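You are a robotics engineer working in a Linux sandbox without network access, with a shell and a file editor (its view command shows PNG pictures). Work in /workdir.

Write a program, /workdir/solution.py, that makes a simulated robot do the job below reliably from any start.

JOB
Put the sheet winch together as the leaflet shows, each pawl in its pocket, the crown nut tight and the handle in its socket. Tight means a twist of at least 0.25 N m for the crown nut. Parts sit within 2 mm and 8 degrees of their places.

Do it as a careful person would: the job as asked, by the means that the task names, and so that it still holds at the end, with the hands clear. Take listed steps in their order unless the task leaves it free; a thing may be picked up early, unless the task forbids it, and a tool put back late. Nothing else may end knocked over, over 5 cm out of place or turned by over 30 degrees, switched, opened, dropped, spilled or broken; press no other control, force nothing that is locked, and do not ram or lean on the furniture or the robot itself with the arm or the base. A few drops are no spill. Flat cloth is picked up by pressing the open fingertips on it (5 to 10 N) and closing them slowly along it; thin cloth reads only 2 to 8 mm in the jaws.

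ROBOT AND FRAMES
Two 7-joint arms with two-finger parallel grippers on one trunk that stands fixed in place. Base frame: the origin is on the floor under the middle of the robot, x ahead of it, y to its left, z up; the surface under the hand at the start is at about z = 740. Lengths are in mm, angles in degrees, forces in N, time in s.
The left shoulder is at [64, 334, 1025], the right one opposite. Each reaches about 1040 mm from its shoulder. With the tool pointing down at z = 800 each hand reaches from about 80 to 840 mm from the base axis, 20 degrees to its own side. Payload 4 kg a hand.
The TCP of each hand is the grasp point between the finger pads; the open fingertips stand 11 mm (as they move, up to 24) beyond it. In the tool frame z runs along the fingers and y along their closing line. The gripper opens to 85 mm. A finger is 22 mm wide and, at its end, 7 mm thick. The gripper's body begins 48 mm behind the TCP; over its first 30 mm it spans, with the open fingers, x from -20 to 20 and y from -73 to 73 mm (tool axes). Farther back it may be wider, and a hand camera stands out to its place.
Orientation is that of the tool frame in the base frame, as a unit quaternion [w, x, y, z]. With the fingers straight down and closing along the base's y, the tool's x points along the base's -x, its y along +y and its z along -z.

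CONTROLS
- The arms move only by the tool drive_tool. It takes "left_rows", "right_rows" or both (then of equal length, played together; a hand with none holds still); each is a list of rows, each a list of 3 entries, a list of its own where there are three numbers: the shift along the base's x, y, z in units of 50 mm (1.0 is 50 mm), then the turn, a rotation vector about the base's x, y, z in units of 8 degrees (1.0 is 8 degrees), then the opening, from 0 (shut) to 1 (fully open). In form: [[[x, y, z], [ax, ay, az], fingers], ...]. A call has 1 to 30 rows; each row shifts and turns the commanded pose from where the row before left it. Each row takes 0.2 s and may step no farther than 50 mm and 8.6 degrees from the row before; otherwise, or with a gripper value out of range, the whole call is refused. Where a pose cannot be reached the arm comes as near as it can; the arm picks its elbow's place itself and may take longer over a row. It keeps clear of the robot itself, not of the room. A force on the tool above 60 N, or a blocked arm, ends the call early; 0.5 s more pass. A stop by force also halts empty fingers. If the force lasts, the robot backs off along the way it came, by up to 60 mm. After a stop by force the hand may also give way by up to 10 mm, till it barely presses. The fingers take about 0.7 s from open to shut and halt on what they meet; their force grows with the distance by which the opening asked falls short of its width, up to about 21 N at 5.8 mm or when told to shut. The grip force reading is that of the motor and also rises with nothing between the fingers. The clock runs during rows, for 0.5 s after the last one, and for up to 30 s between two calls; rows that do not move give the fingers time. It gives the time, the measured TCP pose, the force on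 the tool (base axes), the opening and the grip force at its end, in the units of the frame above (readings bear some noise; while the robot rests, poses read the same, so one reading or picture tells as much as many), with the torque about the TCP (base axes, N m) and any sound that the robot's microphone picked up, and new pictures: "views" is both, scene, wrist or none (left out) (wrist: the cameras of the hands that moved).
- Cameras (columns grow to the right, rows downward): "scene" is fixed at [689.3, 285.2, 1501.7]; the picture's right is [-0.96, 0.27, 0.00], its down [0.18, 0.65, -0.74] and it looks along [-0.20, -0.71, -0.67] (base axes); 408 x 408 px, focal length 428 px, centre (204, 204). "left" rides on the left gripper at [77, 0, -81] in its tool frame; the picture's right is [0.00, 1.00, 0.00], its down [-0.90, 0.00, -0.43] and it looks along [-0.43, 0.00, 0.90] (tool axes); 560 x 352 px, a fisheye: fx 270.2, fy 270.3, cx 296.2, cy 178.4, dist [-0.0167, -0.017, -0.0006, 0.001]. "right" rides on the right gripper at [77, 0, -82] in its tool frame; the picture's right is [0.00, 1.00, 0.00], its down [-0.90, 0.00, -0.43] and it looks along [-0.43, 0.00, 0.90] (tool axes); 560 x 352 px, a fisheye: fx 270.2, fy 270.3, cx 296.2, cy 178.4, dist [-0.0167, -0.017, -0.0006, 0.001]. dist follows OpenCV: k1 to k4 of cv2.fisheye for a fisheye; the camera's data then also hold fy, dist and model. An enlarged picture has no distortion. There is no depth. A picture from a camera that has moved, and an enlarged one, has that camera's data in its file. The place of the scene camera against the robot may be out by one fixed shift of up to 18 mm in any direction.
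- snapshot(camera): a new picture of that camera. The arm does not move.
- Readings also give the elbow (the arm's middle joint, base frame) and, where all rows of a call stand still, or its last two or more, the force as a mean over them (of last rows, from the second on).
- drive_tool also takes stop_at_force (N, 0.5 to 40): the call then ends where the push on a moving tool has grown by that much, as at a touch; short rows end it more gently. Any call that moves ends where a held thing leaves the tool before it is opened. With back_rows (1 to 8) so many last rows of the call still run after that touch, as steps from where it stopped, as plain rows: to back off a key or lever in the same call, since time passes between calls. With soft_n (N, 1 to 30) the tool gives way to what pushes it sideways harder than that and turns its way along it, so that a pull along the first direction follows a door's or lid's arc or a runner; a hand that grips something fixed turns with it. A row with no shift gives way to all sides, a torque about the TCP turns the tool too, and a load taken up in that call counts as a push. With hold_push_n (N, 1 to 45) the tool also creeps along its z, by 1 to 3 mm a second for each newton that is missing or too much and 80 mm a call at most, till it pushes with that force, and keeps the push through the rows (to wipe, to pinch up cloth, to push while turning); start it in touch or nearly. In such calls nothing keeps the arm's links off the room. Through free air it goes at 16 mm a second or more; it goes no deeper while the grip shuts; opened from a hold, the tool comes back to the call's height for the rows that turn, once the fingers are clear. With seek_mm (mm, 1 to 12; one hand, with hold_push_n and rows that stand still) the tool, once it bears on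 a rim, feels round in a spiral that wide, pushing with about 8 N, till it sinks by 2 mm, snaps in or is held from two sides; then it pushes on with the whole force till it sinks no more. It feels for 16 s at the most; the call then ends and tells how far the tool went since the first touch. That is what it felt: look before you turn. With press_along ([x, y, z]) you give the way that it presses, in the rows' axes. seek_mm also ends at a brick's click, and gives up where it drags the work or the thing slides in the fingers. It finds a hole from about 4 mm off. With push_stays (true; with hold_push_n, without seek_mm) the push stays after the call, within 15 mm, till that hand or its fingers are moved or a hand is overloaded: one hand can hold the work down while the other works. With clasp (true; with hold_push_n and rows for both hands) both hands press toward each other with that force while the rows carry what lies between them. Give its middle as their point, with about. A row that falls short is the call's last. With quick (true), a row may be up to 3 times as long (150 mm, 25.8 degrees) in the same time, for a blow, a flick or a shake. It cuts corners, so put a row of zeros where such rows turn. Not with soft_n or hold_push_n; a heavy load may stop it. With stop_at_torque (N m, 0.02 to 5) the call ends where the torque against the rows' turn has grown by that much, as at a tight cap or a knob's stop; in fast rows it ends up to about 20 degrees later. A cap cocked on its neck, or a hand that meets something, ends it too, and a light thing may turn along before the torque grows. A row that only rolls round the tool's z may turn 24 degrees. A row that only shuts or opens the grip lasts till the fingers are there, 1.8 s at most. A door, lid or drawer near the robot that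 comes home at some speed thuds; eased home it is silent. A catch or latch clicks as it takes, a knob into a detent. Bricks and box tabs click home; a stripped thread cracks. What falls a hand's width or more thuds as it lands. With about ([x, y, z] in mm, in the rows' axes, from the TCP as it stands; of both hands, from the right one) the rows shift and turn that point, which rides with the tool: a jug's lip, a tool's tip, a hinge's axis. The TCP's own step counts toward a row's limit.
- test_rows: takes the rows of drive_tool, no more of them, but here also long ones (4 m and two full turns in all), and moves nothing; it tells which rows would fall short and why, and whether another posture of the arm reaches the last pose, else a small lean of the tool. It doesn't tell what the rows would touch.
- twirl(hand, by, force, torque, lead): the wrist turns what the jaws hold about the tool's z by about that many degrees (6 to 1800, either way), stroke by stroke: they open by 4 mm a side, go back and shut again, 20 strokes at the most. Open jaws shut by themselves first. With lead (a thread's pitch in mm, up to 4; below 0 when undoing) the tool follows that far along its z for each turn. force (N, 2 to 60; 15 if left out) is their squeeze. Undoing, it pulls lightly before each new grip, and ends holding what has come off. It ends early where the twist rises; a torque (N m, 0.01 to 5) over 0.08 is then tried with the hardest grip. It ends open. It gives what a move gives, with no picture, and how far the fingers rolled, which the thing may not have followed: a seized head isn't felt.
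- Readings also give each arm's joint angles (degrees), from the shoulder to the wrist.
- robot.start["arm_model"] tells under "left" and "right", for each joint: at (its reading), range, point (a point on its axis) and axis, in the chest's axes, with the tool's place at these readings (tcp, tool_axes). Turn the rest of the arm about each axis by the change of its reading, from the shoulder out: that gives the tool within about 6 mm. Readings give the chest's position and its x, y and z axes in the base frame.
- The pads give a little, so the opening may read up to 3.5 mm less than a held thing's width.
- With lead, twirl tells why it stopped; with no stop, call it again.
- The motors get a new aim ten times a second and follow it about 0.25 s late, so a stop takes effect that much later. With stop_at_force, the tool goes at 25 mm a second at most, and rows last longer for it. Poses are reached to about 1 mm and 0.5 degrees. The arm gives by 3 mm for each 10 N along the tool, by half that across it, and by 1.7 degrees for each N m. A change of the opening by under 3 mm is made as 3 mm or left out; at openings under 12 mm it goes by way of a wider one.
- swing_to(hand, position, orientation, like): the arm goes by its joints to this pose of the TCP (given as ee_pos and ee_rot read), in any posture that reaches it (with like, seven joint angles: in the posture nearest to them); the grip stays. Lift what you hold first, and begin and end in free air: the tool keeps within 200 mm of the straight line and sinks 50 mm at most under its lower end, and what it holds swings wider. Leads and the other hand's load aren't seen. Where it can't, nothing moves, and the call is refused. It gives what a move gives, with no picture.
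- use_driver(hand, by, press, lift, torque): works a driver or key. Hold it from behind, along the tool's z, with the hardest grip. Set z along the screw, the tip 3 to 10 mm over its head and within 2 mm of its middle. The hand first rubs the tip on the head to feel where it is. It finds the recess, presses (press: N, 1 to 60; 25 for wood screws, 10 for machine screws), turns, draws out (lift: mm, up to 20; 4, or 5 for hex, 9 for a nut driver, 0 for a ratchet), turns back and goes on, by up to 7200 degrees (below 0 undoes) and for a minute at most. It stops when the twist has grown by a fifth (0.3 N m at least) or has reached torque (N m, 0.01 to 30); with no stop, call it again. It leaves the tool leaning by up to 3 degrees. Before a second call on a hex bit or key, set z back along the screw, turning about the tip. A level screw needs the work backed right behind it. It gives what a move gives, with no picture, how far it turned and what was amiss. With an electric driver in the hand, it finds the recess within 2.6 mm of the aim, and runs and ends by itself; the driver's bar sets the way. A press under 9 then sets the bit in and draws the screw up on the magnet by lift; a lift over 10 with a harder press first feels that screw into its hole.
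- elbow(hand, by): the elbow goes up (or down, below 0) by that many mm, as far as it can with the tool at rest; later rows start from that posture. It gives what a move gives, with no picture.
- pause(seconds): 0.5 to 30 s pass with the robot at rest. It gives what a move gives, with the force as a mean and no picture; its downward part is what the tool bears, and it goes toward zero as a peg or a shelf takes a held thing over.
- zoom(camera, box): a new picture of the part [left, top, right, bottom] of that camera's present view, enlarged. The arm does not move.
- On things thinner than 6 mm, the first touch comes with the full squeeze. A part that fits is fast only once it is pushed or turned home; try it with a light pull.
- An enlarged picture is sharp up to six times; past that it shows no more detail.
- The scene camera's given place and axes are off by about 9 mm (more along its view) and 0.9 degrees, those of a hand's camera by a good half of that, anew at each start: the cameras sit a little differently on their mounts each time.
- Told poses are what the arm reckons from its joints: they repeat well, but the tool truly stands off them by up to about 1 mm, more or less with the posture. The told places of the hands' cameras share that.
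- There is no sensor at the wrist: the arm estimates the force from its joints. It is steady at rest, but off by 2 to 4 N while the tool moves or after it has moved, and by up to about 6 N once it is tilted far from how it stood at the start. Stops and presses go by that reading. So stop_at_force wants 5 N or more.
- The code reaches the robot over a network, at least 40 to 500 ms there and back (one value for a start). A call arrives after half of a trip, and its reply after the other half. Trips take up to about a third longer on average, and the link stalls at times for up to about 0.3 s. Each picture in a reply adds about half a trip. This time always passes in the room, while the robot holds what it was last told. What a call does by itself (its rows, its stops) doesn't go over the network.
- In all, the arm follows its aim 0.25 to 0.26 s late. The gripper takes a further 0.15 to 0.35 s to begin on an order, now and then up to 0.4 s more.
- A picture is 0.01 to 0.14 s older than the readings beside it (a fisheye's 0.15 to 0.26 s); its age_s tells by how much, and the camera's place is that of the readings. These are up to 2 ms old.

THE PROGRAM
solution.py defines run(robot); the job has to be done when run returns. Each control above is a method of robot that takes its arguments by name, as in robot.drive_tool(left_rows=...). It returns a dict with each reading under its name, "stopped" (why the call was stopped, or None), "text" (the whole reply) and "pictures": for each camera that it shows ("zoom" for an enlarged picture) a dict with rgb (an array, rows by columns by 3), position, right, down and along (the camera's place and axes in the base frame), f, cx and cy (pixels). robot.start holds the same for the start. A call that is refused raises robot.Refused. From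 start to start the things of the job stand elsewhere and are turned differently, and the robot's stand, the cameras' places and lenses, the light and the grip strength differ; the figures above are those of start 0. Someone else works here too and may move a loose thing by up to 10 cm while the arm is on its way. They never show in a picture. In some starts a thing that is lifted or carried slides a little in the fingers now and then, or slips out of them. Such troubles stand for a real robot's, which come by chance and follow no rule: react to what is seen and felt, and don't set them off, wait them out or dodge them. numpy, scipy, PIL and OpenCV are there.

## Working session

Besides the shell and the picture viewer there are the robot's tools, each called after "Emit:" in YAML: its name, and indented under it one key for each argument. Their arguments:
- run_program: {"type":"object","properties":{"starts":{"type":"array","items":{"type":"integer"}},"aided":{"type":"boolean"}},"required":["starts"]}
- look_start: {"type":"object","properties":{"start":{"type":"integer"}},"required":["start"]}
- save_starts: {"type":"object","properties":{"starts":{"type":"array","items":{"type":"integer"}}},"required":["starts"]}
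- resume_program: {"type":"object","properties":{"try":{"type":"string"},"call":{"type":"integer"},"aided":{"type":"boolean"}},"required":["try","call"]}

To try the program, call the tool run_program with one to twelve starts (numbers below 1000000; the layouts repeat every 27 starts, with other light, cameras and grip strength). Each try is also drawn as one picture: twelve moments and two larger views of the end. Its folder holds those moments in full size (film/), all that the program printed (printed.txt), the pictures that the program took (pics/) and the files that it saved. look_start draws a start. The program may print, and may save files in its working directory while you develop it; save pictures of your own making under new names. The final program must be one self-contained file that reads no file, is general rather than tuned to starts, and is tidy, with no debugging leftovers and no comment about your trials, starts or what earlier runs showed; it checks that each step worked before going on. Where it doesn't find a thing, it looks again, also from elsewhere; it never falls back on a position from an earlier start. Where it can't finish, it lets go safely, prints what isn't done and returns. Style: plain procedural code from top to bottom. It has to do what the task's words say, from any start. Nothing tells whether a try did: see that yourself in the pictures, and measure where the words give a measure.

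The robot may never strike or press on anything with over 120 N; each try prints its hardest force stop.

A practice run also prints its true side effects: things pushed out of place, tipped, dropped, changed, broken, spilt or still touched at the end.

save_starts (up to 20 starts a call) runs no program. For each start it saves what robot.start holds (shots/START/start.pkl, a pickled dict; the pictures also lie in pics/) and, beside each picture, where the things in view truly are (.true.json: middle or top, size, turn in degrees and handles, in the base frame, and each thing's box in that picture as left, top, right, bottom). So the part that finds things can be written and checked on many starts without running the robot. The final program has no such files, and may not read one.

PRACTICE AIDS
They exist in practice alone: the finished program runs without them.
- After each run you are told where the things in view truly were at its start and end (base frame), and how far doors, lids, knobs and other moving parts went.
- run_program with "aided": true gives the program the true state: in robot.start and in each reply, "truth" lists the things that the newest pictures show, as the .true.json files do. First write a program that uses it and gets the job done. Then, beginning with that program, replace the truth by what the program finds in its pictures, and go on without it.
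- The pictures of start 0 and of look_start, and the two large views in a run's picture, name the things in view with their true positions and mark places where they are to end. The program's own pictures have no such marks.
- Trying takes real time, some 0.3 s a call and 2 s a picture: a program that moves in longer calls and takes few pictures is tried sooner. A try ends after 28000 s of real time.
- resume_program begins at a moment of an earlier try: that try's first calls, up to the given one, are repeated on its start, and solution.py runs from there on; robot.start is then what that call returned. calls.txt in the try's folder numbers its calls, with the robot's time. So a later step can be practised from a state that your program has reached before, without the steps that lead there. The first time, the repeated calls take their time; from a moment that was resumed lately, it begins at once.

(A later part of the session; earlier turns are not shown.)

```bash
cd /workdir && wc -l dev/*.py && cat dev/s1_shapes.py dev/s2_kinds.py
```

```text
    39 dev/c1.py
    10 dev/calib0.py
    45 dev/debug.py
    21 dev/e1.py
    32 dev/e2.py
    13 dev/e3.py
    16 dev/e4.py
    44 dev/e5.py
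    50 dev/e6.py
    56 dev/e7.py
    55 dev/e8.py
    14 dev/e9.py
    25 dev/fitbase.py
    53 dev/fitparts.py
   106 dev/meas.py
   317 dev/s1_shapes.py
   108 dev/s2_kinds.py
   141 dev/s3_edges.py
   167 dev/s4_search.py
   246 dev/s5_motion.py
   137 dev/s6_find.py
   147 dev/s7_plan.py
   322 dev/s8_work.py
   105 dev/xlib.py
  2269 total
import itertools
from contextlib import suppress
from functools import lru_cache
from types import SimpleNamespace

import cv2
import numpy as np
from numpy.lib.stride_tricks import sliding_window_view
from scipy.linalg import null_space
from scipy.optimize import least_squares
from scipy.sparse import csr_matrix
from scipy.spatial import ConvexHull, cKDTree
from scipy.spatial.transform import Rotation

X, Y, Z = np.eye(3)


# ---------------------------------------------------------------- poses

def unit(v):
    return v / np.maximum(np.linalg.norm(v, axis=-1, keepdims=True), 1e-12)


def turn(vector):
    """Rotation matrix of a rotation vector in degrees."""
    return Rotation.from_rotvec(vector, degrees=True).as_matrix()


def turn_vector(matrix):
    return Rotation.from_matrix(matrix).as_rotvec(degrees=True)


def turn_between(a, b):
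    """Rotation vector of the shortest turn from direction a to direction b."""
    axis = np.cross(a, b)
    return unit(axis + 1e-9 * X) * np.degrees(np.arctan2(size(axis), np.dot(a, b)))


def angle_between(a, b):
    return np.degrees(np.arccos(np.clip(np.sum(unit(a) * unit(b), axis=-1), -1, 1)))


def bearing(v):
    return np.degrees(np.arctan2(v[..., 1], v[..., 0]))


def wrap(angle):
    return (angle + 180) % 360 - 180


def frame(place=(0, 0, 0), axes=np.eye(3)):
    """A pose as a 4 x 4 matrix, or an array of them."""
    pose = np.zeros(np.broadcast_shapes(np.shape(place)[:-1], np.shape(axes)[:-2]) + (4, 4))
    pose[..., :3, :3], pose[..., :3, 3], pose[..., 3, 3] = axes, place, 1
    return pose


def spun(vector):
    return frame(axes=turn(vector))


def inverse(pose):
    return frame(-pose[:3, :3].T @ pose[:3, 3], pose[:3, :3].T)


def moved(pose, points):
    return np.asarray(points, float) @ pose[:3, :3].T + pose[:3, 3]


def swept(poses, points):
    """The points at each of an array of poses."""
    return points @ np.swapaxes(poses[..., :3, :3], -1, -2) + poses[..., None, :3, 3]


def size(v):
    return np.linalg.norm(v, axis=-1)


def times(amounts, direction):
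    return np.multiply.outer(np.asarray(amounts, float), direction)


# ---------------------------------------------------------------- shapes
# A solid is a stack of closed rings of vertices; a shape is a list of solids.

def circle(radius, flat=None, corners=48):
    """A circle, cut off at y = -flat if that is given."""
    angle = np.arange(corners) * 2 * np.pi / corners
    outline = radius * np.c_[np.cos(angle), np.sin(angle)]
    if flat:
        cut = np.flatnonzero(outline[:, 1] < -flat + 0.04 * radius)
        half = np.sqrt(radius ** 2 - flat ** 2)
        outline[cut] = np.c_[np.linspace(-half, half, len(cut)), np.full(len(cut), -flat)]
    return outline


def rectangle(x0, x1, y0, y1):
    return np.array([[x0, y0], [x1, y0], [x1, y1], [x0, y1]], float)


def inset(outline, by):
    along = unit(np.roll(outline, -1, 0) - outline)
    inward = np.c_[-along[:, 1], along[:, 0]]
    both = inward + np.roll(inward, 1, 0)
    return outline + by * both / np.sum(both * inward, 1, keepdims=True)


def stack(*levels):
    return np.array([np.c_[outline, np.full(len(outline), z)] for outline, z in levels])


def lathe(*profile):
    return stack(*[(circle(radius), z) for radius, z in profile])


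def prism(outline, z0, z1, chamfer=0):
    middle = 0 * outline + outline.mean(0)
    if not chamfer:
        return stack((middle, z0), (outline, z0), (outline, z1), (middle, z1))
    inner = inset(outline, chamfer)
    return stack((middle, z0), (inner, z0), (outline, z0 + chamfer), (outline, z1 - chamfer), (inner, z1), (middle, z1))


def block(x0, x1, y0, y1, z0, z1, chamfer=0):
    return prism(rectangle(x0, x1, y0, y1), z0, z1, chamfer)


def tube(bore, outside, height, lead_in, chamfer):
    mouth, face = inset(bore, -lead_in), inset(outside, chamfer)
    return stack((mouth, 0), (face, 0), (outside, chamfer), (outside, height - chamfer), (face, height),
                 (mouth, height), (bore, height - lead_in), (bore, lead_in), (mouth, 0))


def make_shape(*solids, spacing=2.5):
    """Triangles of the solids, and points along their edges with the normals of the faces on either side."""
    vertices, triangles, edges, sides = [], [], [], []
    for rings in solids:
        index = sum(map(len, vertices)) + np.arange(rings[..., 0].size).reshape(rings.shape[:2])
        after, ahead = np.roll(index, -1, 1), np.roll(rings, -1, 1)
        normal = unit(np.cross(ahead[1:] - rings[:-1], rings[1:] - ahead[:-1]))
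        first = 0 if np.allclose(rings[0], rings[-1]) else 1
        vertices.append(rings.reshape(-1, 3))
        triangles += [np.stack([index[:-1], after[:-1], after[1:]], -1), np.stack([index[:-1], after[1:], index[1:]], -1)]
        edges += [np.stack([index[first:-1], after[first:-1]], -1), np.stack([index[:-1], index[1:]], -1)]
        sides += [np.stack([np.roll(normal, 1, 0), normal], -2)[first:], np.stack([np.roll(normal, 1, 1), normal], -2)]
    vertices = np.concatenate(vertices)
    triangles = vertices[np.concatenate([t.reshape(-1, 3) for t in triangles])]
    edges = np.concatenate([e.reshape(-1, 2) for e in edges])
    sides = np.concatenate([s.reshape(-1, 2, 3) for s in sides])
    facing = np.cross(triangles[:, 1] - triangles[:, 0], triangles[:, 2] - triangles[:, 0])
    real = np.linalg.norm(facing, axis=1) > 1e-6
    span = vertices[edges[:, 1]] - vertices[edges[:, 0]]
    length = np.linalg.norm(span, axis=1)
    count = np.ceil(length / spacing - 1e-6).astype(int)
    edge = np.repeat(np.arange(len(edges)), count)
    share = (np.arange(len(edge)) - (np.cumsum(count) - count)[edge] + 0.5) / count[edge]
    middle = (vertices.min(0) + vertices.max(0)) / 2
    return SimpleNamespace(vertices=vertices, triangles=triangles[real], facing=unit(facing[real]),
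                           points=vertices[edges[edge, 0]] + share[:, None] * span[edge], along=unit(span[edge]),
                           sides=sides[edge], length=length[edge] / count[edge],
                           crease=np.sum(sides[edge, 0] * sides[edge, 1], 1) < 0.88,
                           middle=middle, radius=size(vertices - middle).max(), sketches={})


def surface(shape, spacing):
    """Points all over the shape, about that far apart."""
    corners = shape.triangles
    area = size(np.cross(corners[:, 1] - corners[:, 0], corners[:, 2] - corners[:, 0])) / 2
    corners = np.repeat(corners, np.ceil(5 * area / spacing ** 2).astype(int), 0)
    shares = np.random.default_rng(0).dirichlet(np.ones(3), len(corners))
    points = np.r_[shape.vertices, shape.points[shape.crease], np.einsum("ni,nij->nj", shares, corners)]
    return points[np.unique(np.floor(points / spacing) @ [1, 2 ** 12, 2 ** 24], return_index=True)[1]]


def hidden_by(shape, eye, points):
    """Which points lie behind the shape as seen from the eye, all in the shape's frame."""
    corners = shape.triangles - eye
    corners = corners[np.sum(corners[:, 0] * shape.facing, 1) < -1e-3]
    planes = np.cross(np.roll(corners, -1, 1), np.roll(corners, -2, 1))
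    planes /= np.sum(planes[:, :1] * corners[:, :1], 2, keepdims=True)
    rays = points - eye
    a, b, c = planes.transpose(1, 0, 2).astype(np.float32) @ (rays - 0.5 * unit(rays)).T.astype(np.float32)
    return ((a >= 0) & (b >= 0) & (c >= 0) & (a + b + c > 1)).any(0)


def visible_edges(shape, eye):
    """Indices of the edge points that show from the eye: creases and outlines."""
    front = np.einsum("nij,nj->ni", shape.sides, eye - shape.points) > 0
    index = np.flatnonzero((front[:, 0] != front[:, 1]) | (shape.crease & front[:, 0]))
    return index[~hidden_by(shape, eye, shape.points[index] + 0.02 * shape.sides[index].sum(1))]


def teardrop(radius, tip, tip_half):
    """The outline of a pawl or its pocket: round at -y, tapering to a blunt tip at +y."""
    points = np.r_[circle(radius, corners=24) - [0, 5], [[tip_half, tip], [-tip_half, tip]]]
    return points[ConvexHull(points).vertices]


def ring(bore, outside, height, chamfer=0.7):
    return make_shape(tube(circle(bore), circle(outside), height, chamfer, chamfer))


def jaw(bore, hub, height):
    return make_shape(lathe((bore, 0), (37.2, 0), (38, 0.8), (38, 4), (37, 5), (hub, 5), (hub, height - 1),
                            (hub - 1, height), (bore, height), (bore, 0)))


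def winch_base():
    """Origin on the bench under the post; x leads away from the bench's front, the post's flat faces -y."""
    neck, pocket = circle(13.05, flat=10.25), teardrop(6.6, 12.6, 3.1) + [33.5, 0]
    solids = [block(-75, 75, -75, 75, -2, 20, 2),
              lathe((52, 20), (52, 26.8), (50.9, 27.9), (50.2, 27.9), (50.2, 32.4), (49.6, 33), (21, 33), (21, 40.4),
                    (20.4, 41), (15, 41), (15, 124.5), (14, 125.5), (0, 125.5)),
              stack((neck, 125.5), (neck, 145), (inset(neck, 1), 146), (circle(8.4), 146), (circle(7.4), 145),
                    (circle(7.4), 125.5))]
    for quarter in range(4):
        place = spun((45 + 90 * quarter) * Z)
        solids.append(moved(place, stack((inset(pocket, -2), 33.3), (inset(pocket, -0.6), 33.02), (pocket, 32.75), (pocket, 28))))
        solids.append(moved(place, prism(circle(3.8, corners=16) + [86.3, 0], 19, 20.3)))
    return make_shape(*solids)


def feeder_arm():
    outline = circle(23)
    outline[21:28] = [[-21.17, 9], [-35, 9], [-47, 9], [-47, 0], [-47, -9], [-35, -9], [-21.17, -9]]
    leg = rectangle(-47, -41, -9, 9)
    return make_shape(tube(circle(13.35, flat=10.55), outline, 9, 0.7, 0.7), prism(leg, -26, 1.4, 0.7)[:4])


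def winch_handle():
    half_round = circle(1, corners=28)[7:22]
    return make_shape(prism(np.r_[14 * half_round, [150, 0] - 11 * half_round], 0, 11, 1),
                      prism(circle(6, corners=8), -16, 1, 0.8),
                      lathe((10.7, 11), (13.4, 40), (13.4, 70), (10, 80), (0, 80)) + [150, 0, 0])


def crown_nut():
    flutes = circle(1, corners=72) * np.tile([22.3, 21.7, 21.2, 21.7], 18)[:, None]
    return make_shape(tube(circle(13.35, corners=72), flutes, 11, 0.6, 0.6))


def winch_drum():
    return make_shape(lathe((20.95, 10), (45, 10), (45, 0), (49, 0), (49, 11), (31, 24), (29, 29.5), (29, 56), (28, 57),
                            (20.95, 57), (20.95, 10)))


def roller_bearing():
    return make_shape(lathe((16.6, 0), (19.9, 0), (20.5, 0.7), (20.5, 21.3), (19.9, 22), (16.6, 22), (16.1, 21.4),
                            (16.1, 0.6), (16.6, 0)))


def winch_spindle():
    return make_shape(lathe((0, 0), (6.2, 0), (7, 0.8), (7, 75), (9.3, 75), (10, 75.7), (10, 96.2), (9.2, 97), (6.95, 97),
                            (6.15, 96.2), (6.15, 80), (0, 80)))


def racks():
    """The two wooden racks that are screwed down beside the base, in the base's frame."""
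    return make_shape(block(80, 140, 140, 400, 0, 6.5), block(91, 121, 160, 200, 6, 35), block(81, 139, 266, 284, 6, 16.5),
                      block(81, 139, 351, 369, 6, 16.5), block(100, 140, -400, -130, 0, 6.5),
                      block(100, 140, -168, -132, 6, 38.5), block(100, 140, -238, -202, 6, 27),
                      block(100, 140, -380, -360, 6, 26.5))


def slab(half, *corners):
    """A convex outline in y and z, drawn out along x."""
    corners = np.array(corners, float)
    return prism(corners[ConvexHull(corners).vertices], -half, half)[..., [2, 0, 1]]


def leaflet_stand():
    board = moved(spun(-90 * Z), slab(210, (0, 3), (4, 0.7), (156, 263.7), (152, 266)))
    return make_shape(board, block(2, 194, -210, 210, 0, 4), spacing=5)


def finger_reach(width):
    """How far the fingertips stand beyond the TCP at an opening."""
    return np.sqrt(57.5 ** 2 - (width / 2 - 5.7) ** 2) - 33


def hand_solids(width):
    """The hand's convex pieces at an opening, from the tip of the finger on the +y side back to the wrist."""
    side, tip = width / 2, finger_reach(width)
    return [block(-11, 11, side, side + 8, tip - 37.5, tip), block(-7.5, 7.5, side + 8, side + 14, tip - 37.5, tip - 6),
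            slab(14, (side + 1, tip - 37.5), (side + 16, tip - 32), (side + 31, tip - 47), (side + 31, tip - 58),
                 (side / 2 + 5, tip - 58)),
            slab(19.5, (side / 2 + 5, tip - 58), (side + 31, tip - 58), (68, -65), (68, -92), (7, -84)),
            block(-14, 14, -42, 42, -100, -50),
            prism(circle(38, corners=12), -150, -95), block(-55, -30, -16, 16, -121, -84),
            block(60, 99, -15, 15, -118, -82), block(30, 60, -15, 15, -125, -98), block(35, 80, -46, 46, -172, -138),
            prism(circle(50, corners=8), -250, -150), prism(circle(64, corners=8), -360, -250)]


@lru_cache(maxsize=None)
def gripper(width):
    """The shape of the fingers at an opening, and points all over the hand."""
    solids = hand_solids(width)
    solids = [moved(spun(180 * Z), solid) for solid in solids[:4]] + solids
    return SimpleNamespace(shape=make_shape(*solids[:9]), points=surface(make_shape(*solids), 12))


@lru_cache(maxsize=None)
def hand_space(width, opening, back):
    """The planes round each piece of the hand as it comes in from that far back and shuts from the opening to the
    width, and last, for narrow things, round the camera's line of sight. Pieces farther back are given more room."""
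    spaces, sight = [], [stack((rectangle(73, 81, -4, 4), -81), (rectangle(8, 16, -4, 4), 5))] * (width < 30)
    rooms = (0, 0, 1, 2, 2, 5, 5, 7, 7, 10, 12, 20, 0)
    for shut, wide, room in zip(hand_solids(width) + sight, hand_solids(opening) + sight, rooms):
        planes = ConvexHull(np.concatenate([shut, wide, wide - back * Z]).reshape(-1, 3)).equations
        spaces.append((np.unique(planes.round(3), axis=0) - [0, 0, 0, room]).astype(np.float32))
    return spaces


def gap(spaces, points):
    """How far points (tool frame) stay outside the hand's space."""
    points = np.array([points[:, 0], abs(points[:, 1]), points[:, 2], np.ones(len(points))], np.float32)
    return np.min([(planes @ points).max(0) for planes in spaces], axis=0)


# ---------------------------------------------------------------- the parts

def sphere(count):
    """Directions spread evenly all round."""
    height, angle = 1 - 2 * np.arange(count) / (count - 1), np.arange(count) * np.pi * (3 - np.sqrt(5))
    return np.c_[np.sqrt(1 - height ** 2)[:, None] * np.c_[np.cos(angle), np.sin(angle)], height]


def distinct(directions, twins, apart):
    kept = []
    for direction in directions:
        if not kept or angle_between((twins[:, :3, :3] @ direction)[:, None], np.array(kept)).min() > apart:
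            kept.append(direction)
    return np.array(kept)


def make_kind(name, shape, grips=(), turns=1, flips=False, lift=0.0, spacing=2):
    """A kind of thing. Its twins are the moves that leave it looking the same, its rests the directions in it that
    can point up when it lies on a level top."""
    twins = spun(times(np.arange(turns) * 360 / turns, Z))
    if flips:
        twins = np.r_[twins, twins @ frame(2 * shape.middle[2] * Z, turn(180 * Y))]
    volumes = np.linalg.det(shape.triangles)
    weight = volumes @ shape.triangles.sum(1) / 4 / volumes.sum()
    hull = ConvexHull(shape.vertices - weight)
    downs, heights = hull.equations[:, :3], -hull.equations[:, 3]
    order = np.argsort(heights)
    steady = ((downs * heights[:, None]) @ downs.T < heights + 1e-4).all(1)
    return SimpleNamespace(name=name, shape=shape, grips=grips, twins=twins, round=turns > 4, lift=lift,
                           hull=shape.vertices[hull.vertices], rests=distinct(-downs[order[steady[order]]], twins, 25),
                           skin=surface(shape, spacing))


def grip(point, line, width, contact, exact=True, cost=0.0):
    """A place for the pads: the point between them, their closing line, the width there, and the stretch (a vector)
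    along which they can touch. Only an exact grip will do for fitting the part."""
    return SimpleNamespace(point=np.array(point, float), line=line, width=float(width), contact=contact, exact=exact,
                           cost=cost, grasps=None)


def make_kinds():
    def across(width, low, high, cost=0.0):
        return grip((low + high) / 2 * Z, Y, width, (high - low) * Z, cost=cost)

    def plain_ring(name, shape, lift=0.0):
        width, _, height = np.ptp(shape.vertices, axis=0)
        return make_kind(name, shape, [across(width, 0, height)], 24, True, lift)

    pawl_grips = [grip([0, 0.5, 7.5], Y, 23, 15 * Z), grip([0, -5, 7.5], X, 12, 15 * Z, False),
                  grip([0, -1, 7.5], Z, 15, 10 * X, False)]
    feeder_grips = [grip(4.5 * Z, turn(angle * Z) @ Y, 46, 9 * Z) for angle in (0, -25, 25)]
    feeder_grips += [grip([-35, 0, 4.5], Y, 18, 9 * Z, cost=1), grip([-24, 0, 4.5], Z, 9, 18 * Y, False),
                     grip([0, 18, 4.5], Z, 9, 9 * Y, False), grip([0, -17, 4.5], Z, 9, 11 * Y, False)]
    handle_grips = [grip([x, 0, 5.5], line, width, contact, cost=abs(x - 90) / 15) for x in (50, 70, 90, 110)
                    for line, width, contact in ((Y, 28 - x / 25, 11 * Z), (Z, 11, 22 * Y))]
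    kinds = [make_kind("base", winch_base(), turns=4),
             make_kind("racks", racks()),
             make_kind("leaflet", leaflet_stand(), spacing=6),
             make_kind("pawl", make_shape(prism(teardrop(6, 12, 2.5), 0, 15, 0.8), spacing=1.5), pawl_grips, flips=True),
             make_kind("spindle", winch_spindle(), [across(20, 75, 97)], 8, lift=8),
             plain_ring("thrust washer", ring(15.35, 25.5, 4), lift=17),
             plain_ring("roller bearing", roller_bearing()),
             plain_ring("bearing spacer", ring(15.35, 19.5, 10)),
             make_kind("drum", winch_drum(), [across(58, 30, 57)], 24),
             make_kind("wide-bore jaw", jaw(20.95, 26, 16), [across(52, 5, 16), across(76, 0, 5, 2)], 24),
             plain_ring("stripper ring", ring(26.35, 29.8, 10.5)),
             make_kind("crown jaw", jaw(15.35, 25, 14), [across(50, 5, 14), across(76, 0, 5, 2)], 24),
             plain_ring("nylon washer", ring(15.35, 24, 3.8), lift=17),
             make_kind("feeder arm", feeder_arm(), feeder_grips),
             plain_ring("crown nut", crown_nut()),
             make_kind("handle", winch_handle(), handle_grips)]
    return {kind.name: kind for kind in kinds}


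def resting(kind, ups, yaws):
    """Poses with each of these directions up, at each yaw: the middle over the origin, the lowest point at z = 0."""
    axes = np.array([turn(yaw * Z) @ turn(turn_between(up, Z)) for up in ups
                     for yaw in yaws[:1 if kind.round and abs(up[2]) > 0.999 else None]])
    place = -axes @ kind.shape.middle
    place[:, 2] = -(axes[:, 2] @ kind.hull.T).min(1)
    return frame(place, axes)


def middle_of(thing):
    return moved(thing.pose, thing.kind.shape.middle)


def located(job, *left_out):
    return [thing for thing in job.things if thing.pose is not None and not any(thing is other for other in left_out)]


def loose(job, *left_out):
    return [thing for thing in located(job, *left_out) if not thing.fixed]


def lose(thing):
    thing.last, thing.pose = middle_of(thing), None


def cloud(things):
    """Points all over these things."""
    return np.concatenate([moved(thing.pose, thing.kind.skin) for thing in things] + [np.zeros((1, 3))])


def covers_of(job, *left_out):
    return [(thing.kind.shape, thing.pose) for thing in located(job, *left_out)]
```

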